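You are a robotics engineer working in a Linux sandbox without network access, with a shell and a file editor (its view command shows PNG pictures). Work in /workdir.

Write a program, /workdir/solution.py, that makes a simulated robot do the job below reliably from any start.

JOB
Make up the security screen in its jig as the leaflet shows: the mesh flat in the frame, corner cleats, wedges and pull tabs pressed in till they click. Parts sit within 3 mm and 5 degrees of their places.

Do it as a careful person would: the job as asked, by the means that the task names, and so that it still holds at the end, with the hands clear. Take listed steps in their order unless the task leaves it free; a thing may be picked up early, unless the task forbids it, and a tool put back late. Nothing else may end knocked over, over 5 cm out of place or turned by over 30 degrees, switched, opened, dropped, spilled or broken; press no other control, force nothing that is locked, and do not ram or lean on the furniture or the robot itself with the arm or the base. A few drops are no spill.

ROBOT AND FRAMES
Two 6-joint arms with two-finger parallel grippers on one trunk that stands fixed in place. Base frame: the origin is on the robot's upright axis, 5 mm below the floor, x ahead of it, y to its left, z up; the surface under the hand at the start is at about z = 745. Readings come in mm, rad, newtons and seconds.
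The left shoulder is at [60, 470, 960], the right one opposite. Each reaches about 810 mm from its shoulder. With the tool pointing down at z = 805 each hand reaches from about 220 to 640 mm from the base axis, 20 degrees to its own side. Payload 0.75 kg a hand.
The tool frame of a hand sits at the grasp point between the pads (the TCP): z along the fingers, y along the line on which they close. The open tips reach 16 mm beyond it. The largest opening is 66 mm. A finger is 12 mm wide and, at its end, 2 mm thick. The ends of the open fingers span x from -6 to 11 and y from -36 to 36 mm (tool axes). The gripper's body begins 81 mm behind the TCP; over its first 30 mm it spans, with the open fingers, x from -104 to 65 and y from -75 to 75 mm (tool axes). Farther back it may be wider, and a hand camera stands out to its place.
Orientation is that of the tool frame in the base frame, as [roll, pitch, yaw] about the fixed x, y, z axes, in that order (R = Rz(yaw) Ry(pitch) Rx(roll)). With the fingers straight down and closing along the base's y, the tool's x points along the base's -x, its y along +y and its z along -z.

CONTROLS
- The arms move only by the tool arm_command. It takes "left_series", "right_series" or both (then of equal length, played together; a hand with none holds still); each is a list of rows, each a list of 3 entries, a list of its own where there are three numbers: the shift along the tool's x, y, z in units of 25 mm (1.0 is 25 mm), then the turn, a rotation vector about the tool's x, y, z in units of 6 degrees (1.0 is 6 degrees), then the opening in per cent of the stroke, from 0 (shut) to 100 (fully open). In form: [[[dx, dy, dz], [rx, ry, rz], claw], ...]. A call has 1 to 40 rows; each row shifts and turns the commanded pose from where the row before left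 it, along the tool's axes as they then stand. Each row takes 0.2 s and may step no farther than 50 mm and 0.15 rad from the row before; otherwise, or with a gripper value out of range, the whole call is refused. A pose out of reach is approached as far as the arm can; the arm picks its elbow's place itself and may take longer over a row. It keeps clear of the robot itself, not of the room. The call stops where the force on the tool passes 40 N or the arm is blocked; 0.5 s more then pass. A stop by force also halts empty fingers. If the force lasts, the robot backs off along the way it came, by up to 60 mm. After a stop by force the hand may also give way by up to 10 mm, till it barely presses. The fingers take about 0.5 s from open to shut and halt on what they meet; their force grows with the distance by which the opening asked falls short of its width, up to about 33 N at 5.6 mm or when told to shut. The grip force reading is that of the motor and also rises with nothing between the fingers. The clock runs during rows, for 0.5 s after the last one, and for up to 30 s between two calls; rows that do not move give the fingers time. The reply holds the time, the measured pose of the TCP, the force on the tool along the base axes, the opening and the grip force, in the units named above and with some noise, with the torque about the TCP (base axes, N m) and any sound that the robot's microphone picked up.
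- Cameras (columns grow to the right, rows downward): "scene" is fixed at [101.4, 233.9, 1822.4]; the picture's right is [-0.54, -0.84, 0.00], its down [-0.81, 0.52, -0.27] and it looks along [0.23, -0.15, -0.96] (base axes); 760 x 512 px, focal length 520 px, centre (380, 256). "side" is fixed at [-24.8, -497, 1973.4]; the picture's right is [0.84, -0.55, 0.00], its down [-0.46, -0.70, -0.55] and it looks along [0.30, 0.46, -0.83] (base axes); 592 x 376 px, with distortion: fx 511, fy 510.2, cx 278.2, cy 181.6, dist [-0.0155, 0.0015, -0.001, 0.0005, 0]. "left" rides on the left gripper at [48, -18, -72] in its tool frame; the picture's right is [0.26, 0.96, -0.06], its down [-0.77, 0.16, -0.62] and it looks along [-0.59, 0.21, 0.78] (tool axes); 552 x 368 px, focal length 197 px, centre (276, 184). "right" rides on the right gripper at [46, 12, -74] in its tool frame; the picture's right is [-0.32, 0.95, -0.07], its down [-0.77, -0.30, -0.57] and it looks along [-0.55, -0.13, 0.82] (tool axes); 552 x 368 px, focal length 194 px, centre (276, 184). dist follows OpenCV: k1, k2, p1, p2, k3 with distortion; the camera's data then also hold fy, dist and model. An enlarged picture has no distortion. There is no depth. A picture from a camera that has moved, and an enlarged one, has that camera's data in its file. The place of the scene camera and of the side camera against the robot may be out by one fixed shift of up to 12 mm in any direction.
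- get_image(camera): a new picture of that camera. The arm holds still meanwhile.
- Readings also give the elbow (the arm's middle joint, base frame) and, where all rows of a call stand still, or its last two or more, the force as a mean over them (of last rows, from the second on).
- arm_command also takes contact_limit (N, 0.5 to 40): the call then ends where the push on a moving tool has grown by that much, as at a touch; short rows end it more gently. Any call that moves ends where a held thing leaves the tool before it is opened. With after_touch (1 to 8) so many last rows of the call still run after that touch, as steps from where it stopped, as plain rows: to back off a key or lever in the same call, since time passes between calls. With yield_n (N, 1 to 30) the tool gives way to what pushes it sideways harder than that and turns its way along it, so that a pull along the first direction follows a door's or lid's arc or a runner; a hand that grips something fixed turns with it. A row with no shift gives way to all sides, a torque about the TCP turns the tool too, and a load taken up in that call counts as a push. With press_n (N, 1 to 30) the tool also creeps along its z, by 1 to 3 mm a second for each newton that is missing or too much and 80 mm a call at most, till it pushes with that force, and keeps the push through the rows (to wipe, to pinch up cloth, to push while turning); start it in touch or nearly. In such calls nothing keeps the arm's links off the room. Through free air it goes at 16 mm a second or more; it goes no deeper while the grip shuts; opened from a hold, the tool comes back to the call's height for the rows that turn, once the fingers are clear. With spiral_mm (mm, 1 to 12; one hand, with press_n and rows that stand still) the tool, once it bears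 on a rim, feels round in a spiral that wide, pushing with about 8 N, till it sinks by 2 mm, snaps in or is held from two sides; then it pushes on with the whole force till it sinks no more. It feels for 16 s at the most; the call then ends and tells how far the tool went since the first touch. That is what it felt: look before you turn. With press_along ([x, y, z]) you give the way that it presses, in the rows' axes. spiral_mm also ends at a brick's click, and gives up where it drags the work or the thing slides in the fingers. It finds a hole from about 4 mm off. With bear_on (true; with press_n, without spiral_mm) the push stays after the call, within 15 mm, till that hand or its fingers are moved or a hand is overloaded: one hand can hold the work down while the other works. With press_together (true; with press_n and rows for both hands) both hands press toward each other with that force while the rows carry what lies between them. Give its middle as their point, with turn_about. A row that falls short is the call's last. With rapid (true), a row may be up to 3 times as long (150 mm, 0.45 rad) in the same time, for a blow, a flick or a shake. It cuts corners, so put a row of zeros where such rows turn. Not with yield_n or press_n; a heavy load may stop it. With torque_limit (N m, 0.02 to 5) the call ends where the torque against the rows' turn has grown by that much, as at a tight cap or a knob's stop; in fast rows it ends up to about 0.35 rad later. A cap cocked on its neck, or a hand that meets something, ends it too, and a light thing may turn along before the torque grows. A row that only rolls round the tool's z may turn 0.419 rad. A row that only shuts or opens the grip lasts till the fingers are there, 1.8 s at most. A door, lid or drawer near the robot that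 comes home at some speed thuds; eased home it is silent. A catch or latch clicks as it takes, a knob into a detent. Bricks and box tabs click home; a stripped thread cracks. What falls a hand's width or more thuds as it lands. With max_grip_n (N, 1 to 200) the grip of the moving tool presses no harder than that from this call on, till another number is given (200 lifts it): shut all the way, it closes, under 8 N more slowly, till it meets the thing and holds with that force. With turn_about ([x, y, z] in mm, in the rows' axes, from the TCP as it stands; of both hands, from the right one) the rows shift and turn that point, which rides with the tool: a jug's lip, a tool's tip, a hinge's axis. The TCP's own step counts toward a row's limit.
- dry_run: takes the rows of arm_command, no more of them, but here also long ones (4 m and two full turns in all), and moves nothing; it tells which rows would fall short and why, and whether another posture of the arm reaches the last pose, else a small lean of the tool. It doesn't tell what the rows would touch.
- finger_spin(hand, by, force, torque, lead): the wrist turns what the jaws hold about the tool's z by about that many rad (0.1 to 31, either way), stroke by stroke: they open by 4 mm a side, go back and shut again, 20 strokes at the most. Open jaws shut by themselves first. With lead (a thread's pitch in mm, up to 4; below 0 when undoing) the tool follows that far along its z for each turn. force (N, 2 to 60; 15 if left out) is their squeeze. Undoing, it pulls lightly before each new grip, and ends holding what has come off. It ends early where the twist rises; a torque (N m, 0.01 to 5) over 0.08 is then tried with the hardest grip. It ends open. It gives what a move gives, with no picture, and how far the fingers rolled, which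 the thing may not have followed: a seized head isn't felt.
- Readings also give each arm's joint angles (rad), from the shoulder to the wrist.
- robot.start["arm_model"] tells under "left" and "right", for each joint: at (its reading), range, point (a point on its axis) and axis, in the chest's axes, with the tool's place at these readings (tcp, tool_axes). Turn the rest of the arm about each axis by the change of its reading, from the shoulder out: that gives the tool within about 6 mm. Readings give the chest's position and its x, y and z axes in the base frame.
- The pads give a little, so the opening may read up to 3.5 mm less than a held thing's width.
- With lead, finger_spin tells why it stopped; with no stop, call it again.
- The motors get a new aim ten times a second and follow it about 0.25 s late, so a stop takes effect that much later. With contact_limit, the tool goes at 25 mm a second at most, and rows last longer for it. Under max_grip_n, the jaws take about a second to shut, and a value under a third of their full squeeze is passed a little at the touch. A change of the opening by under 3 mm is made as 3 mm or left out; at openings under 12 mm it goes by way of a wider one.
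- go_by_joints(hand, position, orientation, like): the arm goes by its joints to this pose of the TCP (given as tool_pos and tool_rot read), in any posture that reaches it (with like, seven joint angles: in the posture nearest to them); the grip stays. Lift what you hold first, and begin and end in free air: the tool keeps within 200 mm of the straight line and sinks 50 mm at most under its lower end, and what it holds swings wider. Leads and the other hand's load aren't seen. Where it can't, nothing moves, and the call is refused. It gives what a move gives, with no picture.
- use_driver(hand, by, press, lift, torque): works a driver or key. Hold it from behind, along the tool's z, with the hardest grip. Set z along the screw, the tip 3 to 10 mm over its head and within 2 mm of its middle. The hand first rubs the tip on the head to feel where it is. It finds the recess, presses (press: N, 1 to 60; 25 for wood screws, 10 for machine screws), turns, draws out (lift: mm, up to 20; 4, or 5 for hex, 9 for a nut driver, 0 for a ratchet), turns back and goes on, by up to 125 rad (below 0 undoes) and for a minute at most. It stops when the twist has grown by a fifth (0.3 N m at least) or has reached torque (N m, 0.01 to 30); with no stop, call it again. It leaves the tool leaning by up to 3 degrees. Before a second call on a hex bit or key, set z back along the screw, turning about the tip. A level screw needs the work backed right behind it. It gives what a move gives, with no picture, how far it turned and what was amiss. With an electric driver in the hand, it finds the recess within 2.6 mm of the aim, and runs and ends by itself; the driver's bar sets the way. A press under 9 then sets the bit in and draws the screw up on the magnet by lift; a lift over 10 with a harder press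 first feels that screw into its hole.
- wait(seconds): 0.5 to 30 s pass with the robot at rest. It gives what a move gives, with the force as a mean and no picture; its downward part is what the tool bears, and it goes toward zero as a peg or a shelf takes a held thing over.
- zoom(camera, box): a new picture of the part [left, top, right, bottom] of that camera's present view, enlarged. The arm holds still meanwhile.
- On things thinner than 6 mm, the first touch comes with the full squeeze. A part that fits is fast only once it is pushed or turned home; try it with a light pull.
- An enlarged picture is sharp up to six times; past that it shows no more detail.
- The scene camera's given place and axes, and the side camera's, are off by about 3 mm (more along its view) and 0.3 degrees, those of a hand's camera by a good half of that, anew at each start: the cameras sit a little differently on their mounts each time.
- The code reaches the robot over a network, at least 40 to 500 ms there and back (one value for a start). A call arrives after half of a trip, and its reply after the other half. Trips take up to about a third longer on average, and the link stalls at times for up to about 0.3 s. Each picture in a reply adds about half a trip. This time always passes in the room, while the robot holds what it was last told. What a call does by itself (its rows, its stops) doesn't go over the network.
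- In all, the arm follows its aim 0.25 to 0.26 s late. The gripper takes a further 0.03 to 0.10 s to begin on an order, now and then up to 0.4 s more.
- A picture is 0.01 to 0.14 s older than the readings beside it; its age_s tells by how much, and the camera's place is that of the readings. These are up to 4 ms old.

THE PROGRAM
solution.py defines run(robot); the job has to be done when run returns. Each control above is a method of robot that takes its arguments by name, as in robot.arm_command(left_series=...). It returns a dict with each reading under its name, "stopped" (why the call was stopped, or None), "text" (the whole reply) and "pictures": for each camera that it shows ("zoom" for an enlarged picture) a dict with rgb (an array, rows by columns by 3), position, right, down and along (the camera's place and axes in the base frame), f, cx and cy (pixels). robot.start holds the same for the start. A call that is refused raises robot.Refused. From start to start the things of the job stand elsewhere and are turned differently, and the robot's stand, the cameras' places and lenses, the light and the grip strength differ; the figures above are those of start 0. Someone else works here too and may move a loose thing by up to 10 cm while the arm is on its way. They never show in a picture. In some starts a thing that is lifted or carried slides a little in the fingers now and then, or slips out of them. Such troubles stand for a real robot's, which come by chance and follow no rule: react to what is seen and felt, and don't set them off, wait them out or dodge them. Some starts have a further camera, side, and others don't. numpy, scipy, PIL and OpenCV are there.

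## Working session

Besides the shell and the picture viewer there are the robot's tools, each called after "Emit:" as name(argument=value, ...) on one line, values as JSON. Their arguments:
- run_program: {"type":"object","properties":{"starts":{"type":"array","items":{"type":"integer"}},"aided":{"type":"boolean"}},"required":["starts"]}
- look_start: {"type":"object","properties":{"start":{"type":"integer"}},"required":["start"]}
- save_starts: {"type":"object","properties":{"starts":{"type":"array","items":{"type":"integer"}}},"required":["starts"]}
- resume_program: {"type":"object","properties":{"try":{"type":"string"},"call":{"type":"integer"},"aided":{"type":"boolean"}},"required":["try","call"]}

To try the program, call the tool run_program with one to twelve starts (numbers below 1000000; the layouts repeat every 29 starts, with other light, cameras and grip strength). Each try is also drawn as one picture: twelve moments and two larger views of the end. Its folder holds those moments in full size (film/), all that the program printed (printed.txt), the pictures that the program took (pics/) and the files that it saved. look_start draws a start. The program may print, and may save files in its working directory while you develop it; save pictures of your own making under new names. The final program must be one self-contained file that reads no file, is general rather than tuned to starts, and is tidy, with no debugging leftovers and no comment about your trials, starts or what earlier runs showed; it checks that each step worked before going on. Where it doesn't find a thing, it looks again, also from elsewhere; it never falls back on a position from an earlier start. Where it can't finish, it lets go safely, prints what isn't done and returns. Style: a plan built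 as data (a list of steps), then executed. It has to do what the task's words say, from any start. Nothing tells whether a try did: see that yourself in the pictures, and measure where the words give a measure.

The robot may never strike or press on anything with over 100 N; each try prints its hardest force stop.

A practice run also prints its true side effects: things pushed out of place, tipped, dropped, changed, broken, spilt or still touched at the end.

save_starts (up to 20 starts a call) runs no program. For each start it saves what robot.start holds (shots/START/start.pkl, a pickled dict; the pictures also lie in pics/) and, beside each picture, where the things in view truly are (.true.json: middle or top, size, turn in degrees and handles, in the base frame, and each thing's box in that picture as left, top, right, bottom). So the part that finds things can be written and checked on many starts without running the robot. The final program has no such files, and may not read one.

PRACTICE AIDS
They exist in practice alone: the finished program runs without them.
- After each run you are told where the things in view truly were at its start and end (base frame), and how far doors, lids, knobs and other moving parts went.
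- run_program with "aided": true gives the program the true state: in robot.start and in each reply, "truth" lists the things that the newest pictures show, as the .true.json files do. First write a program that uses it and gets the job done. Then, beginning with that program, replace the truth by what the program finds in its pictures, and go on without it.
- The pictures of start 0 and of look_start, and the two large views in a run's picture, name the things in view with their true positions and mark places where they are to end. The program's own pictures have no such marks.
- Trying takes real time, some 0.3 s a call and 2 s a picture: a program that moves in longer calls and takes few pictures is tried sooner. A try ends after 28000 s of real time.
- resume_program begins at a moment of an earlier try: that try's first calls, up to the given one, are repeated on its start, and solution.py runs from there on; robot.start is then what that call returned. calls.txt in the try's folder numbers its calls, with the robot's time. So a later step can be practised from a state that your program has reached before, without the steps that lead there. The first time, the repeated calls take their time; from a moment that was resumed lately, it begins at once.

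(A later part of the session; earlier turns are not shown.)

View /tmp/a.png

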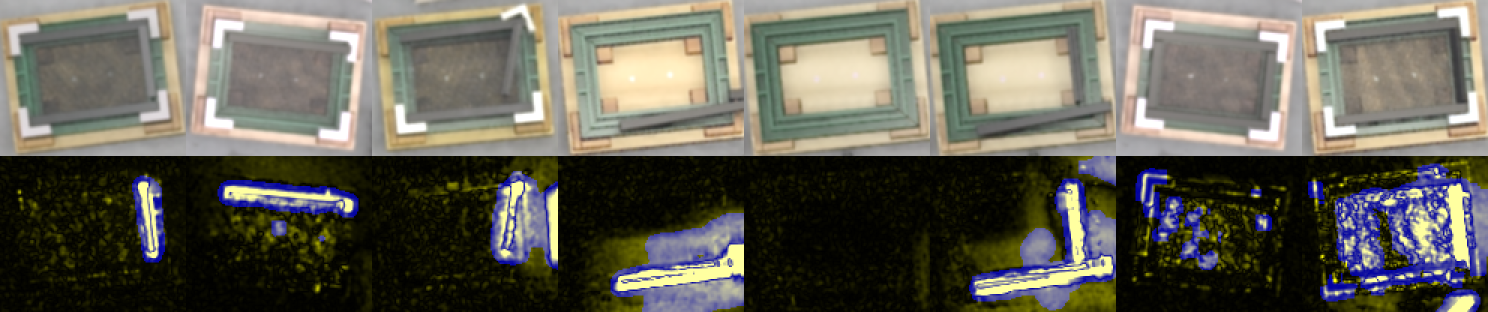

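```bash
cd /workdir && wc -l src/*.py && cat src/f_arm.py
```

```text
    97 src/a_geom.py
   207 src/b_shape.py
   324 src/c_match.py
   375 src/d_bench.py
   120 src/e_kin.py
   207 src/f_arm.py
   341 src/g_plan.py
   460 src/h_work.py
  2131 total
# ---------------------------------------------------------------- moving an arm

def stride(first, second):
    """The length of a step between two tool poses; a turn counts like the arc of a 330 mm lever."""
    twist = twist_between(first, second)
    return max(np.linalg.norm(twist[:3]), 330 * np.linalg.norm(twist[3:]))


def along_pads(pose):
    """The steepest way up that keeps the pads of a tool in this pose in their planes."""
    return unit(Z - pose[2, 1] * pose[:3, 1])


class Arm:
    """One arm with its gripper and camera.  Poses are the tool's true ones, on the scene camera's map.

    Friction makes each joint trail its command by a lag that depends on the way it last moved; the lags are
    learnt as the arm goes and added to the commands.  The joints are springs, so a force is a further offset.
    """
    STROKE, READING_SIGNS = 65.9, {'left': (-1, 1, 1, -1, 1, -1), 'right': 1}
    FAST, BRISK, SLOW = 36.0, 15.0, 5.0
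    HOOK = np.array([14, 26, 24, 24, 24, 26]) / 1000
    LAG_LIMIT = np.array([25, 55, 55, 60, 45, 35]) / 1000
    STIFFNESS = np.array([100, 260, 200, 25, 100, 18]) * 1000.0

    def __init__(self, robot, side):
        self.robot, self.side = robot, side
        self.joints = self.width = None
        self.clicks, self.knocks, self.adrift = 0, 0, True
        self.note(robot.start)
        self.aim, self.opening = chain(side, self.joints)[0], self.STROKE
        self.calibration = Calibration(side, inv(self.aim) @ View(robot.start['pictures'][side]).told)
        self.lags = np.array([[-5, -30, -13, -2, -3, -5], [5, -5, -2, 2, 3, 5]]) / 1000
        self.ways = np.zeros(6)
        self.load = self.load_in_tool = self.load_width = None

    def note(self, reply):
        """Takes in the readings; gives the reason if the robot stopped."""
        pose = shift(reply[f'{self.side}_tool_pos'])
        pose[:3, :3] = Rotation.from_euler('xyz', reply[f'{self.side}_tool_rot']).as_matrix()
        self.joints, self.width = joints_of(self.side, pose), reply[f'{self.side}_grip_width']
        self.clicks += bool(re.search('heard.*(snap|click)', reply['text']))
        self.adrift |= 'out of reach' in reply['text']
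        return reply['stopped']

    @property
    def pose(self):
        return self.calibration.tool(self.joints)

    @property
    def tip(self):
        return apply(self.pose, TIP)

    @property
    def fingers(self):
        return Body(finger_shape(round(2 * self.width) / 2), self.pose)

    def joints_for(self, pose):
        return np.clip(self.calibration.joints(pose), JOINT_LOW, JOINT_HIGH)

    def give(self, force):
        """The offsets of the joints' commands that make the fingertips push with this force."""
        pose, rates = chain(self.side, self.joints)
        return rates.T @ np.r_[force, np.cross(pose[:3, :3] @ TIP, force)] / self.STIFFNESS

    def lose_aim(self):
        self.aim, self.adrift = chain(self.side, self.joints + self.lags.mean(0))[0], True

    def anchor(self):
        """Restates the commanded pose, which a stop leaves unknown.  The tool has to be in free air."""
        if self.adrift:
            self.lose_aim()
            angles = Rotation.from_matrix(self.aim[:3, :3]).as_euler('xyz')
            posture = np.insert(self.joints * self.READING_SIGNS[self.side], 2, 0)
            with contextlib.suppress(self.robot.Refused):
                self.adrift = bool(self.note(self.robot.go_by_joints(
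                    hand=self.side, position=self.aim[:3, 3].tolist(), orientation=angles.tolist(), like=posture.tolist())))

    def send(self, aims, touching=False):
        """Commands these poses in turn; tells whether all went through.  Only an intended touch may stop them."""
        rows, claw = [], float(np.clip(100 * self.opening / self.STROKE, 0, 100))
        for aim in aims:
            count = int(stride(self.aim, aim) / 48) + 1
            for step in [twist_between(self.aim, aim) / count] * count:
                row, self.aim = inv(self.aim) @ twisted(self.aim, step), twisted(self.aim, step)
                rows.append([(row[:3, 3] / 25).tolist(), (rotvec(row) / (6 * DEG)).tolist(), claw])
        for first in range(0, len(rows), 40):
            stop = self.note(self.robot.arm_command(**{f'{self.side}_series': rows[first:first + 40]})) or ''
            if stop:
                self.lose_aim()
            if self.load and ('left the tool' in stop or self.width < max(self.load_width - 4, 0.3)):
                thing, self.load = self.load, None
                raise Lost(thing, 'slipped out of the fingers')
            if stop and not touching:
                self.knocks += 1
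                raise Trouble(f'the {self.side} arm was {stop.split(";")[0]}')
            if stop:
                return False
        return True

    def follow(self, *legs, force=np.zeros(3), touching=False):
        """Goes straight in joint space along legs of (joints, mm a row)."""
        start, aims, give = self.joints, [], self.give(force)
        for end, pace in legs:
            poses = [chain(self.side, joints)[0] for joints in np.linspace(start, end, 5)]
            count = max(1, round(4 * max(map(stride, poses, poses[1:])) / pace))
            for joints in np.linspace(start, end, count + 1)[1:]:
                self.ways = np.clip(self.ways + (end - start) / count / 0.0015, -1, 1)
                lag = self.lags.mean(0) + self.ways * (self.lags[1] - self.lags[0]) / 2
                aims.append(chain(self.side, joints + lag + give)[0])
            start = end
        return self.send(aims, touching)

    def arrive(self, pose, legs=()):
        """Comes down on the pose through free air with every joint on the move, and learns the lags from it."""
        goal = self.joints_for(pose)
        back = self.joints_for(shift(14 * Z) @ pose) - goal
        rising = (back < 0.004).astype(int)
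        hook = goal + (1 - 2 * rising) * np.maximum(np.abs(back), self.HOOK)
        self.anchor()
        self.follow(*legs, (hook, self.BRISK), (hook, self.BRISK), (goal, 9.0))
        miss = goal - self.joints
        if np.abs(miss).max() > 0.08:
            self.lose_aim()
            self.knocks += 1
            raise Trouble(f'the {self.side} arm did not get where it was sent')
        if not self.adrift:
            change = np.clip(miss, -0.015, 0.015) * np.where(rising == [[0], [1]], 0.6, 0.2)
            self.lags = np.clip(self.lags + change, -self.LAG_LIMIT, self.LAG_LIMIT)
            self.adrift = (np.abs(self.lags) == self.LAG_LIMIT).any()

    def settle(self, pose, points, tolerance):
        """Repeats the arrival until these points of the tool frame lie within the tolerance, which widens."""
        for attempt in range(16):
            if (apart(self.pose, pose, points) < np.multiply(tolerance, 1.14 ** attempt)).all():
                return
            self.arrive(pose)
        raise Trouble(f'the {self.side} arm does not come to rest where it should')

    def glide(self, step, pace=SLOW):
        """Shifts the tool in a straight line; it may touch things on the way."""
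        count = int(np.linalg.norm(step) / 25) + 1
        legs = [(self.joints_for(shift(step * (k + 1) / count) @ self.pose), pace) for k in range(count)]
        return self.follow(*legs, touching=True)

    def rise(self):
        self.glide(32 * along_pads(self.pose), 8.0)

    def sink(self, depth, up=Z):
        """Lowers the fingertips by this much, or till they bear lightly on something."""
        height = self.tip[2] - depth
        going = self.glide(-depth * up / up[2])
        for _ in range(2):
            if going and self.tip[2] > height + 1.0:
                going = self.send([shift(max(height - self.tip[2], -2.5) * Z) @ self.aim], touching=True)

    def press(self, most):
        """Bears down ever harder, up to about this force or till something clicks, and lets off again."""
        start, give, clicks, tip = joints_of(self.side, self.aim), self.give(-Z), self.clicks, self.tip
        for force in np.linspace(0, most, int(np.ceil(most / 6)) + 1)[1:]:
            if not self.send([chain(self.side, start + (force - less) * give)[0] for less in (2.5, 0)], touching=True):
                return self.clicks > clicks
            if self.clicks > clicks or np.linalg.norm(self.tip - tip) > 9:
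                break
        self.send([chain(self.side, start + share * force * give)[0] for share in (0.6, 0.3, 0)], touching=True)
        return self.clicks > clicks

    def drag(self, pose, load):
        """Takes the tool to the pose with the fingertips bearing on something, pulling as much as friction asks."""
        goal, pull = apply(pose, TIP), np.zeros(3)
        way = unit((goal - self.tip) * (1, 1, 0))
        for _ in range(10 + int(np.linalg.norm(goal - self.tip) / 8)):
            tip, left = self.tip, twist_between(self.pose, pose, self.tip) * (1, 1, 0, 1, 1, 1)
            step = left * min(1, 15 / max(np.linalg.norm(left[:3]), 1))
            joints = self.joints_for(twisted(self.pose, step, tip))
            if not self.follow((joints, self.SLOW), force=pull - load * Z, touching=True):
                return
            short = (tip + step[:3] - self.tip) * (1, 1, 0)
            pull += unit(short) * min(0.5 + 0.2 * np.linalg.norm(short), 1.5)
            if (goal - self.tip) @ way < 0.4 or np.linalg.norm(pull) > 1.3 * load or abs(goal - self.tip)[2] > 9:
                break
        self.follow((self.joints, self.SLOW), force=-load * Z, touching=True)

    def grip(self, opening):
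        self.opening = opening
        self.send([self.aim] * 2)

    def sweep(self, poses, openings):
        for pose, self.opening in zip(poses, openings):
            self.follow((self.joints_for(pose), 9.0))

    def picture(self):
        view = View(self.robot.get_image(camera=self.side)['pictures'][self.side])
        self.joints = joints_of(self.side, view.told @ inv(self.calibration.mount))
        view.pose = self.camera(self.calibration.values)
        self.calibration.wander(self.pose[:3, 3])
        return view

    def camera(self, values):
        return self.calibration.camera(self.joints, values)

    def learn_fingers(self, view):
        """Finds the camera's place on the gripper from how it sees the fingers."""
        tips, roots = (Body(finger_shape(self.width, FINGER_SECTIONS[k:k + 2]), np.eye(4)) for k in (0, 1))
        self.calibration.learn(view, self.calibration.camera_in_tool, TIP, [tips], [roots], doubt_of(0.5, 0.2))
```

```bash
cd /workdir && cat src/g_plan.py
```

```text
# ---------------------------------------------------------------- choosing grips, ways and resting places

# pose: of the tool in the part's frame; opening: before the fingers shut; depth: of the fingertips below the top;
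# dig: how much lower the hand is sent, so that a fingertip bears on what the part lies on;
# steeper: how much steeper than usual the hand stays as it takes and lays the mesh, to keep clear of things behind it.
Grip = namedtuple('Grip', 'pose width opening depth cost dig steeper', defaults=(0.0, (0.0, 0.0)))
Hold = namedtuple('Hold', 'cost arm grip pose')
Move = namedtuple('Move', 'cost arm thing grip goal manner')
COST = operator.attrgetter('cost')
LEANS = (0, 10, -10, 20, -20, 28, -28, 35, -35, 41, -41, 46, -46, 50, -50)
RELEASE_ROOM, RELAY_COST = 7.0, 2.0
BITE, STEEP, SLOPE, STEEPER = 14.0, 40 * DEG, 17 * DEG, np.array([0, 7, 14, 21]) * DEG
GAPES = (28.0, 23.0, 18.0, 13.0)
WEDGE_SPOTS = {'long wedge': (0, 25, 55, 70, 90, 103.5), 'short wedge': (0, 12, 25, 45, 57)}  # The last is the end.
# To right a wedge: its roll as it lies and as it is let go, the tool's roll, and the grips' sideways offset and dig.
WEDGE_ROLLS = ((49, 0, 35, -1.6, 3.4), (90, 56, 0, 0.0, 0.0), (180, 111, 20, -0.5, 3.8))


def pinches(spots, width, depth, rolls=(0,), yaw=0.0, leans=LEANS, room=11.0, spare=0.0):
    """Grips across a part; a spot is the point between the fingertips, at their least height, with its cost."""
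    grips = []
    for (*spot, cost), lean, roll, flip in itertools.product(spots, leans, rolls, (0, np.pi)):
        rise = max(width / 2 * np.sin(abs(roll) * DEG), spare) + 5 * np.sin(abs(lean) * DEG)
        pose = (shift(spot + rise * Z) @ turn(yaw * Z) @ turn(roll * DEG * X) @ turn(lean * DEG * Y)
                @ turn(flip * Z) @ DOWN @ shift(-TIP))
        camera_low = max(0, -pose[2, 0])
        grips.append(Grip(pose, width, width + room, depth,
                          cost + (lean / 45) ** 2 + 2 * camera_low ** 2 + abs(roll) / 6))
    return grips


def spots_along(offsets, y, z, lever):
    return [(way * x, y, z, (x / lever) ** 2) for x in offsets for way in SIDES[:1 + bool(x)]]


def near_an_end(grips, half):
    """Makes those grips on a wedge dearer in which the hand's camera does not see an end from close by."""
    ends = [max(apply(inv(grip.pose), [(half, 0, 15), (-half, 0, 15)]).tolist()) - HAND_CAMERA for grip in grips]
    return [grip._replace(cost=grip.cost + 1.5 * (np.arctan2(x, z) > 2 * DEG)) for grip, (x, _, z) in zip(grips, ends)]


@functools.lru_cache(maxsize=None)
def upright_grips(name, scale):
    """The grips on a part that stands as it does in the screen."""
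    if 'bar' in name:
        offsets = scale * np.array((0, 20, 38, 52, 64, 75) if 'long' in name else (0, 14, 30, 46))
        return pinches(spots_along(offsets, BAR_WIDTH / 2 * scale, 2.0, 42), BAR_WIDTH * scale, 12 * scale,
                       (0, 6, -6, 11, -11, 15, -15))
    rolls = (0, 7, -7, 14, -14)
    if 'wedge' in name:
        *offsets, half = scale * np.array(WEDGE_SPOTS[name])
        return near_an_end(pinches(spots_along(offsets, 0, 6.8 * scale, 70), 16 * scale, 8 * scale, rolls, spare=2.0), half)
    if name == 'cleat':
        spots = [(x * scale, 7.75 * scale, 7.6 * scale, ((x - 22) / 25) ** 2) for x in (25, 33, 41)]
        return [grip for legs, yaw in ((spots, 0), ([(y, x, z, cost) for x, y, z, cost in spots], np.pi / 2))
                for grip in pinches(legs, 15 * scale, 8 * scale, rolls, yaw, spare=2.0)]
    return [grip for width, yaw, cost in ((7, 0, 0), (26, np.pi / 2, 0.3))
            for grip in pinches([(0, 0, 16 * scale, cost)], width * scale, 13 * scale, rolls, yaw)]


def toppled_grips(kind, pose, scale):
    """For a part that lies on another face: that face, grips to carry it, grips to roll it on, and how far to."""
    roll = np.arctan2(pose[2, 1], pose[2, 2]) / DEG
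    if kind.name == 'tab':
        faces, spots = (90, 0), [(0, -4.7 * scale, 1.5, 0)]
        sets = [pinches(spots, 26 * scale, 13 * scale, yaw=np.pi / 2, leans=leans, room=14)
                for leans in ((0, 15, -15, -30), (-33, -38, -42, -46))]
    elif 'wedge' in kind.name:
        *faces, tilt, aside, dig = min(WEDGE_ROLLS, key=lambda row: abs(row[0] - roll))
        *offsets, half = scale * np.array(WEDGE_SPOTS[kind.name])
        spots = spots_along(offsets, aside, 3.0, 70)
        sets = [near_an_end([grip._replace(dig=dig) for grip in pinches(spots, 16 * scale, 15 * scale, [angle])], half)
                for angle in (0, tilt)]
    else:
        faces, sets = (roll, 0), [[], []]
    before, after = rolled(*faces)
    frame = inv(lying(kind.shape, before, 0, 0, 0, 0))
    return before, *([grip._replace(pose=frame @ grip.pose) for grip in grips] for grips in sets), after


def top_spots(kind):
    """Where the fingertips may press on a part, with the costs."""
    x, y, z = kind.shape.high
    if kind.name == 'cleat':
        return [(x * a, y * b, z, 0) for a, b in ((0.18, 0.18), (0.6, 0.16), (0.16, 0.6))]
    if kind.name == 'mesh':
        return [(a, b, z, (a * a + b * b) / 50 ** 2) for a in (0, 25, -25, 50, -50) for b in (0, 20, -20)]
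    offsets = [0] if kind.name == 'tab' else x * np.array((0, 0.35, 0.7))
    return spots_along(offsets, kind.shape.middle[1], z, 70)


def touches(spots, opening=0.0):
    """Ways to set the lowest corners of the fingertips down on the spots."""
    grips = [grip for yaw in range(0, 180, 20) for grip in pinches(spots, 0.0, 0.0, yaw=yaw * DEG, room=opening)]
    return [grip._replace(pose=shift(5 * np.sign(grip.pose[2, 0].round(3)) * grip.pose[:3, 0] * (1, 1, 0)) @ grip.pose)
            for grip in grips]


def sheet_grips(shape):
    """Grips on the faces of the mesh, where it juts out farthest from its rest."""
    (x, y, z), grips = shape.high, []
    shares = (0, 0.4, -0.4, 0.8, -0.8)
    spots = [(x, y * share, 180) for share in shares] + [(x * share, y, 270) for share in shares]
    for (*spot, inward), swing, flip, way in itertools.product(spots, (0, 18, -18, 35, -35, 50, -50), SIDES, (0, np.pi)):
        pose = (turn(way * Z) @ shift(*spot, z / 2) @ turn((inward + swing) * DEG * Z) @ turn(np.pi / 2 * Y)
                @ turn(flip * np.pi / 2 * Z) @ shift(BITE * Z - TIP))
        if (np.abs(apply(pose, TIP)[:2]) < (x - 7, y - 7)).all():
            grips.append(Grip(pose, z, GAPES[0] + 16, 0.0, (inv(pose)[0, 3] / 60) ** 2 + (swing / 70) ** 2))
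    return grips


def sheet_path(body, grip, in_frame):
    """Tool poses from outside a lying sheet's edge to where the lower finger has tilted the sheet into the grip.

    The gripper is too broad to lie level this near the table, so it starts steeply and flattens as the edge rises.
    """
    flat = body.pose @ grip.pose
    edge, way = apply(flat, TIP - BITE * Z), unit(flat[:3, 2] * (1, 1, 0))
    beyond, axis = (corners_of(body) - edge) @ way, np.cross(Z, way)
    steeper = grip.steeper[in_frame]
    lever, lift, slope, slant = ((beyond.max(), 13.0, SLOPE + steeper, 0.0) if in_frame
                                 else (beyond.mean() + 45, 0.0, SLOPE, steeper))
    path = [shift((1 - share) * lift * Z) @ turn(share * slope * axis, edge + lever * way)
            @ turn(((1 - share) * (STEEP + steeper / 2) + share * slant) * axis, edge)
            @ shift((gape - grip.width) / 2 * Z) @ flat for share, gape in zip(np.linspace(0, 1, len(GAPES)), GAPES)]
    return [shift(-28 * way) @ path[0], *path]


def strain(arm, poses):
    """How awkward these tool poses are for the arm; infinite out of its reach, or with the gripper on the table."""
    joints = arm.calibration.joints(poses)
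    room = np.ones((*joints.shape[:-1], 7))
    room[..., :6] = np.minimum(joints - JOINT_LOW, JOINT_HIGH - joints) / (0.4, 0.17, 0.45, 1.4, 0.25, 0.6)
    room[..., 6] = (poses[..., 2, :3] @ GRIPPER.corners.T).min(-1) + poses[..., 2, 3] > TABLE_HEIGHT + 6
    near = (room > 0.1).all(-1) & (poses[..., 0, 3] < 420)
    if near.any():
        room[near, 6] = (plinth_room(arm.side, joints[near]) - 3) / 20
    room = np.clip(room, 0.1, 1)
    return np.where((room > 0.1).all(-1), ((1 - room) ** 2 * (0.8 + 0.4 / room)).sum(-1), np.inf)


def hand_fits(pose, opening, obstacles):
    """Whether the gripper and the fingers keep clear of the obstacles."""
    return (gap(Body(GRIPPER, pose), obstacles, 8.0) > 6.0
            and gap(Body(finger_shape(round(opening)), pose), obstacles, 8.0) > -1.0)


def alike(kind, pose):
    """The poses that look the same as this one."""
    return [pose, pose @ HALF_TURN][:1 + kind.symmetric]


def cheapest(options):
    return min(filter(None, options), key=COST, default=None)


def wary(grips, shunned):
    """Makes those grips dearer that are like the ones that have given trouble."""
    return [grip._replace(cost=grip.cost + sum(stride(grip.pose, bad) < 90 for bad in shunned)) for grip in grips]


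def holds(arms, poses, grips, obstacles, room=1.0):
    """Yields the ways to hold a thing that has one of the poses, best first, with this much more opening."""
    found, table = [], np.array([grip.pose for grip in grips])
    for arm, pose in itertools.product(arms, poses) if grips else ():
        found += [Hold(cost + grip.cost, arm, grip, pose) for cost, grip in zip(strain(arm, pose @ table), grips)]
    for hold in sorted(found, key=COST)[:400]:
        if hold.cost < np.inf and hand_fits(hold.pose @ hold.grip.pose, hold.grip.opening + room, obstacles):
            yield hold


def direct(bench, arm, thing, grips, seat):
    """The best move with which the arm takes the thing straight to its seat."""
    obstacles = bench.bodies(thing)
    costs = strain(arm, thing.pose @ np.array([grip.pose for grip in grips]))
    grips = [grip._replace(cost=grip.cost + cost / 2) for grip, cost in zip(grips, costs) if cost < np.inf]
    return next((Move(cost, arm, thing, grip, goal, 'seat')
                 for cost, _, grip, goal in holds([arm], alike(thing.kind, seat), grips, obstacles, -4.0)
                 if hand_fits(thing.pose @ grip.pose, grip.opening + 1, obstacles)), None)


def relay(bench, arms, thing, grips, face, later):
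    """The best move that lays the thing down on the face, such that one of the later holds can take it there."""
    obstacles = bench.bodies(thing)
    first = list(itertools.islice(holds(arms, [thing.pose], grips, obstacles), 240))
    first = first[:20] + first[20::5]
    places, crowding = bench.free_places(thing, face) if first and later else ([], [])
    if not len(places):
        return None
    costs = [np.array([hold.cost + strain(hold.arm, places @ hold.grip.pose) / 2 for hold in group])
             for group in (first, later)]
    bounds, best = crowding + costs[0].min(0) + costs[1].min(0), None

    def fitting(group, column, place):
        order = [k for k in np.argsort(column)[:8] if column[k] < np.inf]
        return next(((column[k], group[k]) for k in order
                     if hand_fits(place @ group[k].grip.pose, group[k].grip.opening + 3, obstacles)), (np.inf, None))

    for k in np.argsort(bounds)[:600]:
        if bounds[k] + RELAY_COST + 0.2 > (best.cost if best else 1e9):
            break
        (cost, hold), (more, _) = (fitting(group, table[:, k], places[k]) for group, table in zip((first, later), costs))
        cost += more + crowding[k] + RELAY_COST
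        if cost < (best.cost if best else np.inf):
            best = Move(cost, hold.arm, thing, hold.grip, places[k], 'relay')
    return best


def put_aside(bench, move):
    """A move that ends this one by laying its thing down wherever that is easy."""
    _, arm, thing, grip, *_ = move
    face = min(thing.kind.faces, key=lambda face: np.linalg.norm((face - arm.pose @ arm.load_in_tool)[2, :3]))
    places, crowding = bench.free_places(thing, face)
    costs = crowding + strain(arm, places @ inv(arm.load_in_tool)) if len(places) else []
    for k in np.argsort(costs)[:300]:
        if costs[k] < np.inf and hand_fits(places[k] @ inv(arm.load_in_tool), grip.opening, bench.bodies(thing)):
            return move._replace(goal=places[k])
    raise Trouble(f'there is no room for the {thing.kind.name}')


def haul(bench, arms, thing, grips):
    """The best move that drags the thing by its top to where it is easier to take."""
    obstacles, shape = bench.bodies(thing), thing.kind.shape
    hold = next(holds(arms, [thing.pose], touches(top_spots(thing.kind)), obstacles), None)
    fixed = bench.bodies(*(other for other in bench.things if not other.seated and other.kind.name not in ('board', 'mesh')))
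    moves = []
    for angle in range(0, 360, 30) if hold else ():
        way, cost = turn(angle * DEG * Z)[:3, 0], hold.cost + 2 * RELAY_COST
        for length in range(15, 100, 15):
            goal = shift(length * way) @ thing.pose
            if gap(Body(shape, shift(3 * Z) @ goal), fixed) < 2 or strain(hold.arm, goal @ hold.grip.pose) == np.inf:
                break
            cost += 0.1 + 4 * (gap(Body(shape, shift(3 * Z) @ goal), obstacles) < 2)
            if length % 30 == 0:
                later = next(holds([hold.arm], [goal], grips[::3], obstacles, 5.0), None)
                far = 15 + np.linalg.norm((goal[:3, 3] - SHOULDERS[hold.arm.side])[:2]) / 30
                moves.append(Move(cost + (later.cost if later else far), hold.arm, thing, hold.grip, goal, 'haul'))
    return cheapest(moves)


def part_move(bench, arms, things, seat, shunned):
    """The best move that takes one of the things to the seat, or nearer to that; None if there is none."""
    def options(thing):
        """Yields the thing's moves, the more roundabout ones later."""
        if thing.pose[2, 2] > 0.85:
            yield cheapest(direct(bench, arm, thing, grips, seat) for arm in arms)
            yield relay(bench, arms, thing, grips, np.eye(4), seating)
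            yield haul(bench, arms, thing, grips)
            return
        thing.pose = max(alike(kind, thing.pose), key=lambda pose: pose[2, 1])
        face, carrying, rolling, next_face = toppled_grips(kind, thing.pose, bench.scale)
        last_roll = rolling and next_face[2, 2] > 0.9
        yield cheapest(direct(bench, arm, thing, wary(rolling, shunned), seat) for arm in arms if last_roll)
        yield relay(bench, arms, thing, wary(rolling, shunned), next_face, seating if last_roll else rolling_on(next_face))
        yield None if moves else relay(bench, arms, thing, wary(carrying, shunned), face, rolling_on(face))

    def rolling_on(pose):
        """The holds that roll a thing on after it has been let go in this pose and has sunk onto a face."""
        face, _, rolling, _ = toppled_grips(kind, pose, bench.scale)
        return [Hold(grip.cost + RELAY_COST, arm, grip._replace(pose=inv(pose) @ face @ grip.pose), None)
                for arm in arms for grip in rolling]

    kind, moves = things[0].kind, []
    grips = wary(upright_grips(kind.name, bench.scale), shunned)
    seating = list(itertools.islice(holds(arms, alike(kind, seat), grips, bench.bodies(*things), -4.0), 120))
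    seating = seating[:20] + seating[20::5]
    for detours, found in enumerate(zip(*map(options, things)), 1):
        moves += filter(None, found)
        if moves and seating and cheapest(moves).cost < seating[0].cost + detours * (RELAY_COST + 0.8):
            break
    return cheapest(moves)


def sheet_move(bench, arms, things, seat, shunned):
    """The best move that takes the mesh to its seat; None if there is none."""
    def approach(arm, grip, body, in_frame):
        """The cost, extra steepness and last pose of the best path to where the sheet lies."""
        paths = np.array([sheet_path(body, grip._replace(steeper=(extra, extra)), in_frame) for extra in STEEPER])
        costs = strain(arm, paths.reshape(-1, 4, 4)).reshape(len(paths), -1).max(1) + STEEPER / (18 * DEG)
        opening = GAPES[0] if in_frame else grip.opening
        return next(((costs[k], STEEPER[k], paths[k, -1]) for k in np.argsort(costs) if costs[k] < np.inf
                     and all(hand_fits(pose, opening, bench.bodies(thing)) for pose in paths[k])), None)

    (thing,), best = things, None
    for grip, arm in itertools.product(sorted(wary(sheet_grips(thing.kind.shape), shunned), key=COST), arms):
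        taking = (not best or grip.cost < best.cost) and approach(arm, grip, thing.body, False)
        for goal in alike(thing.kind, seat) if taking else ():
            laying = approach(arm, grip, Body(thing.kind.shape, goal), True)
            if laying:
                costs, steeper, ends = map(np.array, zip(taking, laying))
                sway = np.linalg.norm((arm.calibration.tool(arm.joints_for(ends).mean(0)) - ends.mean(0))[2, :3])
                cost = grip.cost + costs.sum() + 12 * sway ** 2
                best = cheapest([best, Move(cost, arm, thing, grip._replace(steeper=tuple(steeper)), goal, 'spread')])
    return best


def attitude(move):
    """The goal of the load, tilted as little as the arm's reach asks for, given how it now sits in the fingers."""
    _, arm, thing, grip, goal, _ = move
    tip, corners = apply(goal @ inv(arm.load_in_tool), TIP), apply(goal, thing.kind.shape.corners)
    angles, axes = np.linspace(-2.5, 2.5, 15) ** 3 * DEG, turn(heading(goal) * Z)[:3, :2]
    tilts = np.array([turn(axes @ pair, tip) for pair in itertools.product(angles, angles)])
    tilts = tilts[strain(arm, tilts @ goal @ inv(arm.load_in_tool)) < strain(arm, goal @ grip.pose) + 2]
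    if not len(tilts):
        raise Trouble(f'the arm cannot get the {thing.kind.name} there as it is held')
    tilt = min(tilts, key=lambda tilt: np.ptp((apply(tilt, corners) - corners)[:, 2]))
    return shift((corners - apply(tilt, corners))[:, 2].max() * Z) @ tilt @ goal


def viewpoint(arm, point, height):
    """A tool pose this high above the point from which the hand's camera sees it."""
    x, y = (point - SHOULDERS[arm.side])[:2]
    out = np.clip(np.hypot(x, y) + 20, 250, 600)
    return (shift(*SHOULDERS[arm.side][:2], point[2] + height) @ turn(np.arctan2(y, x) * Z) @ shift(out * X)
            @ turn(-max(out - 520, 0) / 400 * Y) @ DOWN)


def route(arm, goal, obstacles):
    """The lowest way through the air to above the goal, as legs for the arm."""
    carried = [Body(GRIPPER, np.eye(4)), Body(finger_shape(round(max(arm.width, arm.opening))), np.eye(4))]
    carried += [Body(arm.load.kind.shape, arm.load_in_tool)] if arm.load else []

    def lowest(pose):
        return min(apply(pose, corners_of(body))[:, 2].min() for body in carried) - TABLE_HEIGHT

    def room(pose):
        return min(lowest(pose) - 15, *(gap(Body(shape, pose @ place), obstacles) for shape, place in carried))

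    trials = []
    for drawn_in, height in itertools.product((0, 0.25, 0.5), (55, 85, 130)):
        up, over = (arm.joints_for(shift(max(height - lowest(pose), 0) * Z) @ pose) for pose in (arm.pose, goal))
        middle = np.clip((up + over) / 2 + drawn_in * np.array([0, -0.6, 1, 0, -0.4, 0]), JOINT_LOW, JOINT_HIGH)
        samples = np.vstack([np.linspace(up, middle, 8), np.linspace(middle, over, 8)[1:]])
        rooms = [plinth_room(arm.side, samples).min() + 10, *(room(arm.calibration.tool(joints)) for joints in samples)]
        trials.append((min(rooms), up, middle, over))
        if trials[-1][0] > 15:
            break
    _, up, middle, over = max(trials, key=lambda trial: trial[0])
    return [(up, Arm.BRISK), (middle, Arm.FAST), (over, Arm.FAST)]
```

```bash
cd /workdir && sed -n 1,330p src/h_work.py
```

```text
# ---------------------------------------------------------------- the work

PADS = np.array([(x, y, 15.0) for x in (-25, 30) for y in (-15, 15)])
MOST_ROUNDS, MOST_KNOCKS, MOST_SEARCHES = 16, 4, 4
LIGHT_PUSH, FIRM_PUSH = 6.0, 30.0
NUDGES = [shift((k > 1) * 1.2 * turn(k * 137.5 * DEG * Z)[:3, 0]) for k in range(10)]


def nearest_alike(thing, seat):
    return min(alike(thing.kind, seat), key=lambda pose: stride(pose, thing.pose))


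def misfit(thing, seat):
    """How far the thing's corners are from their places at most: sideways, and in height."""
    gaps = apart(thing.pose, nearest_alike(thing, seat), thing.kind.shape.corners)
    return gaps[:2].max(), gaps[2]


class Fitter:
    """Carries out the steps of the plan with whichever arm suits."""

    def __init__(self, robot):
        self.bench, self.arms = Bench(robot), [Arm(robot, side) for side in SHOULDERS]
        self.parked, self.calibrated = set(), set()
        self.step = self.move = self.nudges = None
        self.shunned, self.drifts = [], {}
        self.margins = itertools.cycle((0, 7, -7))  # Jagged edges can look like wires, but not at every enlargement.

    # ---- getting about

    def park(self, arm):
        if arm not in self.parked:
            way = np.sign(SHOULDERS[arm.side][1])
            pose = shift(190, way * 660, 1030) @ turn(way * 0.9 * Z) @ DOWN
            arm.anchor()
            arm.follow(*route(arm, pose, self.bench.bodies(arm.load)))
            self.parked.add(arm)

    def clear_view(self):
        for arm in self.arms:
            self.park(arm)

    def travel(self, arm, pose):
        for other in self.arms:
            if other is not arm:
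                self.park(other)
        arm.adrift |= arm in self.parked  # A stop of the other arm resets this one's command as well.
        self.parked.discard(arm)
        arm.arrive(pose, route(arm, pose, self.bench.bodies(arm.load)))

    def nearest_arm(self, point):
        return min(self.arms, key=lambda arm: np.linalg.norm(point - SHOULDERS[arm.side]) + 60 * (arm in self.parked))

    # ---- looking

    def survey(self, anew):
        self.clear_view()
        if 'jig' not in self.bench.fixtures:
            self.bench.find_jig()
        self.bench.survey(self.step.kind, anew)

    def surroundings(self, arm, *but):
        if arm.load:
            arm.load.pose = arm.pose @ arm.load_in_tool
        return [arm.fingers, *self.bench.bodies(*but)]

    def look(self, arm):
        """A picture from the hand, placed by the jig and the parts that are known to sit in it."""
        view, bench = arm.picture(), self.bench
        if np.linalg.norm((arm.pose - bench.jig)[:2, 3]) < 240:
            seated = [thing for thing in bench.things if thing.seated and thing.kind.name != 'mesh']
            landmarks = [bench.fixtures['jig'], *(thing.body for thing in seated)]
            others = [body for body in self.surroundings(arm, *seated) if body is not landmarks[0]]
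            arm.calibration.learn(view, arm.camera, arm.pose[:3, 3], landmarks, others, least=0.4)
        return view

    def calibrate(self, arm):
        """Looks at the jig in several postures of the wrist."""
        if arm in self.calibrated:
            return
        x, y = self.bench.jig[:2, 3] - SHOULDERS[arm.side][:2]
        toward = shift(*SHOULDERS[arm.side][:2], self.bench.jig[2, 3]) @ turn(np.arctan2(y, x) * Z)
        near = min(np.hypot(x, y) - 60, 540)
        arm.opening = Arm.STROKE
        postures = ((-60, 0, 110, 20, 0, 0), (0, 50, 85, 25, 15, 60), (-20, -50, 80, 5, -15, -60),
                    (20, 0, 75, 30, -15, 10), (0, 0, 75, 0, 10, 120))
        for out, aside, up, lean, roll, spin in postures:
            self.travel(arm, toward @ shift(near + out, aside, up) @ turn(DEG * np.array([roll, -lean, 0]))
                        @ turn(spin * DEG * Z) @ DOWN)
            arm.learn_fingers(self.look(arm))
        self.calibrated.add(arm)

    def refind(self, arm, thing):
        """Finds a loose thing with the hand's camera; on the dark frame, only few of its edges show."""
        view = self.bench.prepared(self.look(arm), thing.kind, thing.middle)
        least = (0.18 if self.bench.on_jig(thing.middle) else 0.35) * 0.75 ** self.bench.times_lost(thing)
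        found = arm.calibration.learn(view, arm.camera, thing.middle, [thing.body], self.surroundings(arm, thing),
                                      thing.doubt, least)
        if not found:
            raise Lost(thing, 'is not where it was')
        thing.pose, thing.merit = found.motion @ thing.pose, max(thing.merit, 2 * found.share)

    def inspect(self, arm, thing):
        """Goes to look at a thing from above."""
        self.calibrate(arm)
        arm.opening = Arm.STROKE
        self.travel(arm, viewpoint(arm, thing.middle, 60))
        self.refind(arm, thing)

    def search(self, kind):
        """The loose parts of a kind; if the scene camera has found none, the hands look for one."""
        bench = self.bench
        spots = [thing.middle for thing in bench.lost[-1:] + bench.of_kind('board')] + [bench.jig[:3, 3]]
        spots += [(x, y) for y in (500, 300, 100, -100, -300, -480) for x in (330, 540)]
        for x, y, *_ in spots:
            point = np.array([x, y, TABLE_HEIGHT])
            arm = self.nearest_arm(point)
            if not bench.loose(kind.name) and hand_fits(viewpoint(arm, point, 140), 0, bench.bodies()):
                self.calibrate(arm)
                arm.opening = 0
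                self.travel(arm, viewpoint(arm, point, 140))
                bench.find(Plan(self.look(arm), bench.beyond_table), kind)
        if not bench.loose(kind.name):
            bench.vain_searches[kind.name] += 1
            raise Trouble(f'no {kind.name} is to be found')
        return bench.loose(kind.name)

    def watch_load(self, arm, play=1.0, roll=0.4):
        """Finds where the load sits in the fingers: about where it did, or slid some way along the pads."""
        view, thing = self.look(arm), arm.load
        sights = [(view, self.surroundings(arm, thing))]
        little = doubt_of(play * np.array([0.3, 0.1, 0.3]), (roll, 0.5 * play, 0.15 * play), arm.pose)
        guesses = [(thing.pose, little, 7), (thing.pose, little + doubt_of((4, 0, 3), (1, 8, 0), arm.pose), 0)]
        thing.pose = best_guess(sights, thing.kind.shape, apply(arm.pose, TIP - 4 * Z), guesses)[0]
        arm.load_in_tool = inv(arm.pose) @ thing.pose

    def review(self, arm, thing, seat):
        """Takes a part to be in its seat, unless the picture speaks against that; tells whether the part shows."""
        guesses = [(nearest_alike(thing, seat), doubt_of(0.7, (0.5, 0.2, 0.2), seat), 11),
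                   (thing.pose, doubt_of(2.0, (2.5, 1.5, 1.5), seat), 0)]
        sights = [(self.look(arm), self.surroundings(arm, thing))]
        pose, share = best_guess(sights, thing.kind.shape, thing.middle, guesses)
        thing.pose = pose if share > 0.35 else guesses[0][0]
        return share > 0.35

    def watch_sheet(self, thing):
        self.clear_view()
        pose = self.bench.mesh_on_frame(next(self.margins))
        if pose is None:
            raise Lost(thing, 'is not to be seen on the frame')
        thing.pose = pose

    # ---- handling

    def pick(self, move):
        _, arm, thing, grip, *_ = move
        self.calibrate(arm)
        arm.opening, up = grip.opening, along_pads(thing.pose @ grip.pose)
        scoop = 4 * (Z - up[2] * up)  # Of a rolled hand, the lower finger is to touch first.
        self.travel(arm, shift((grip.depth + 28) * up) @ thing.pose @ grip.pose)
        for _ in range(2):
            self.refind(arm, thing)
            arm.settle(shift((grip.depth + 5) * up + scoop) @ thing.pose @ grip.pose, PADS, (1.2, 1.2, 2.0))
        arm.sink((arm.tip - scoop - apply(thing.pose @ grip.pose, TIP))[2] + grip.dig, up)
        arm.grip(0)
        if not -3.5 < arm.width - grip.width < 3:
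            self.shunned.append(grip.pose)
            raise Lost(thing, 'was missed by the fingers')
        offset = twist_between(inv(grip.pose), inv(arm.pose) @ thing.pose, TIP) * (1, 0, 1, 1, 1, 0)
        arm.load, arm.load_in_tool, arm.load_width = thing, twisted(inv(grip.pose), offset, TIP), arm.width
        side = max(np.vstack([arm.load_in_tool[:3, :3].T * way for way in SIDES]), key=lambda axis: axis[1])
        if side[1] > 0.9 and arm.width < grip.width - 0.65:  # The fingers are this close only if it lies flat to them.
            arm.load_in_tool, side = turn(np.cross(side, Y), TIP - 3 * Z) @ arm.load_in_tool, Y
        arm.glide(35 * Z, 9.0)
        self.watch_load(arm, 4.0, 1 + 20 * abs(side[2]))

    def bring(self, move, height, slack=1.0):
        """Holds the load at this height exactly above its goal."""
        _, arm, thing, *_ = move
        self.travel(arm, shift((height + 18) * Z) @ attitude(move) @ inv(arm.load_in_tool))
        self.watch_load(arm)
        for attempt in range(8):
            place, tolerance = shift(height * Z) @ attitude(move), slack * 1.12 ** attempt * np.array([0.5, 0.5, 1.4])
            arm.settle(place @ inv(arm.load_in_tool), apply(arm.load_in_tool, thing.kind.shape.corners), tolerance)
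            self.watch_load(arm)
            if (apart(thing.pose, place, thing.kind.shape.corners) < 1.5 * tolerance).all():
                return
        raise Trouble(f'the {thing.kind.name} does not come to rest above its place')

    def lower(self, move, beyond=0.0):
        """Lowers the load till it is at its goal where the fingers hold it."""
        arm = move.arm
        arm.sink((arm.tip - apply(move.goal @ inv(arm.load_in_tool), TIP))[2] + beyond)

    def insert(self, move):
        """Lowers the load into its seat, and presses it once it has entered; tells whether it is in."""
        _, arm, thing, grip, goal, _ = move
        clicks, above = arm.clicks, arm.tip
        self.lower(move)
        self.drifts[arm] = 0.3 * self.drifts[arm] + np.clip(arm.tip - above, -3, 3) * (0.6, 0.6, 0)
        for force in (LIGHT_PUSH, FIRM_PUSH):
            arm.press(force)
            thing.clicked = self.step.clicks and arm.clicks > clicks
            if thing.clicked:
                return True
            self.watch_load(arm, 2.0, 2.0)
            seen = max((thing.middle - apply(goal, thing.kind.shape.middle))[2], misfit(thing, goal)[1] - 3.5)
            height = min(seen, (arm.tip - apply(goal @ grip.pose, TIP))[2] + 4.5)
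            if height > 6.6 or not self.step.clicks:
                break
        return height < 4.5

    def release(self, arm):
        arm.load.pose, arm.load = arm.pose @ arm.load_in_tool, None
        arm.grip(arm.width + RELEASE_ROOM + 1)
        arm.rise()

    def set_down(self, move):
        _, arm, thing, _, goal, _ = move
        shape = thing.kind.shape
        self.bring(move, 6.0, 3.0)
        self.lower(move, 0.8)
        self.release(arm)
        face = min(thing.kind.faces, key=lambda face: np.linalg.norm((face - goal)[2, :3]))
        floor = corners_of(Body(shape, goal))[:, 2].min()
        thing.pose = lying(shape, face, *thing.middle[:2], heading(thing.pose), floor)
        thing.doubt = doubt_of((2.5, 2.5, 0.7), (2, 1, 3), turn(heading(thing.pose) * Z))

    def touch(self, arm, thing, grip):
        """Sets the fingertips down on the thing; gives how much higher than expected they met it."""
        self.calibrate(arm)
        arm.opening, pose = grip.opening, thing.pose @ grip.pose
        self.travel(arm, shift(25 * Z) @ pose)
        self.look(arm)
        arm.settle(shift(8 * Z) @ pose, PADS, (1.2, 1.2, 2.0))
        arm.sink((arm.tip - apply(pose, TIP))[2] + 2.5)
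        return (arm.tip - apply(pose, TIP))[2]

    # ---- the manners of a move

    def relay(self, move):
        self.pick(move)
        self.set_down(move)
        if np.abs(move.thing.pose - move.goal)[2, :3].max() > 0.05:  # It was let go on an edge, to tumble.
            self.bench.things.remove(move.thing)
            self.survey(anew=False)

    def haul(self, move):
        _, arm, thing, grip, goal, _ = move
        self.touch(arm, thing, grip)
        start = arm.pose
        arm.drag(goal @ inv(thing.pose) @ start, LIGHT_PUSH)
        twist = twist_between(start, arm.pose, apply(start, TIP)) * (1, 1, 0, 0, 0, 1)
        thing.pose, way = twisted(thing.pose, twist, apply(start, TIP)), np.linalg.norm(twist[:3])
        thing.doubt = doubt_of((1.5 + way / 8, 1.5 + way / 8, 0.7), (1, 1, 1 + way / 12))
        arm.rise()

    def seat(self, move):
        _, arm, thing, _, goal, _ = move
        self.pick(move)
        for nudge in itertools.islice(self.nudges, 5):
            aimed = move._replace(goal=shift(-self.drifts[arm]) @ goal @ shift(-self.step.outward * Y) @ nudge)
            self.bring(aimed, self.step.height)
            if self.insert(aimed):
                break
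            arm.glide(15 * Z)
        else:
            raise Trouble(f'the {thing.kind.name} does not go in')
        self.release(arm)
        thing.doubt = doubt_of(1.5, (2, 1.5, 1.5), thing.pose)
        if not (thing.clicked or self.review(arm, thing, goal) or self.step.clicks):
            raise Lost(thing, 'is not where it was put')

    def spread(self, move):
        """Takes the mesh by its faces and lays it on the frame, far edge first."""
        _, arm, thing, grip, goal, _ = move
        self.inspect(arm, thing)
        thing.doubt, arm.opening = doubt_of(1.0, 0.7), grip.opening
        outside, under, *tilting = sheet_path(thing.body, grip, False)
        self.travel(arm, outside)
        arm.settle(outside, PADS, (2.0, 2.0, 2.0))
        self.look(arm)
        arm.glide((under - arm.pose)[:3, 3])
        in_tool = inv(grip.pose) @ shift((apply(under, TIP) - arm.tip) * (1, 1, 0) @ thing.pose[:3, :3])
        arm.grip(GAPES[0])
        arm.sweep(tilting, GAPES[1:])
        arm.grip(0)
        arm.load, arm.load_in_tool, arm.load_width = thing, in_tool, grip.width
        arm.glide(35 * Z, 9.0)
        self.look(arm)
        outside, *tilting = sheet_path(Body(thing.kind.shape, goal), grip._replace(pose=inv(arm.load_in_tool)), True)
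        self.travel(arm, shift(25 * Z) @ tilting[-1])
        self.look(arm)
        arm.settle(shift(15 * Z) @ tilting[-1], apply(arm.load_in_tool, thing.kind.shape.corners), (1.5, 1.5, 3.0))
        arm.glide((tilting[-1] - arm.pose)[2, 3] * Z)
        arm.load = None
        arm.grip(GAPES[-1])
        arm.sweep(tilting[-2::-1], GAPES[-2::-1])
        self.look(arm)
        arm.glide((outside - tilting[0])[:3, 3])
        arm.glide(30 * Z, 9.0)
        thing.pose, thing.doubt = shift(1.3 * Z) @ goal, doubt_of((5, 5, 1), (1, 1, 3))

    # ---- finishing a part that has been put in

    def press_home(self, thing, seat):
        """Presses on the part where it stands highest, till it sits; tells whether it does."""
        spots = top_spots(thing.kind)
        for attempt in range(4):
            aside, high = misfit(thing, seat)
            if thing.clicked or aside < 2.5 and high < 2.5 and (attempt == 3 or not self.step.clicks):
                return True
            if attempt == 3 or aside > 4 or high > 6:
                break
            weighted = [(*spot, cost - apply(thing.pose, spot)[2] / 2) for *spot, cost in spots]
            hold = next(holds(self.arms, [thing.pose], touches(weighted), self.bench.bodies(thing)), None)
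            if not hold:
                break
            self.touch(hold.arm, thing, hold.grip)
            thing.clicked = hold.arm.press(FIRM_PUSH + 3 * attempt if self.step.clicks else 2 * LIGHT_PUSH)
            pressed = apply(hold.grip.pose, TIP)
            felt = (hold.arm.tip - apply(seat, pressed))[2] > -4
            hold.arm.rise()
            spots = [(*spot, cost + 3 * (np.linalg.norm(spot - pressed) < 10)) for *spot, cost in spots]
            if not (thing.clicked or self.review(hold.arm, thing, seat) or felt):
                raise Lost(thing, 'is not where it was put')
        return False

    def ease_in(self, thing, seat):
        """Slides the mesh on the frame till it drops into its recess; tells whether it has."""
```

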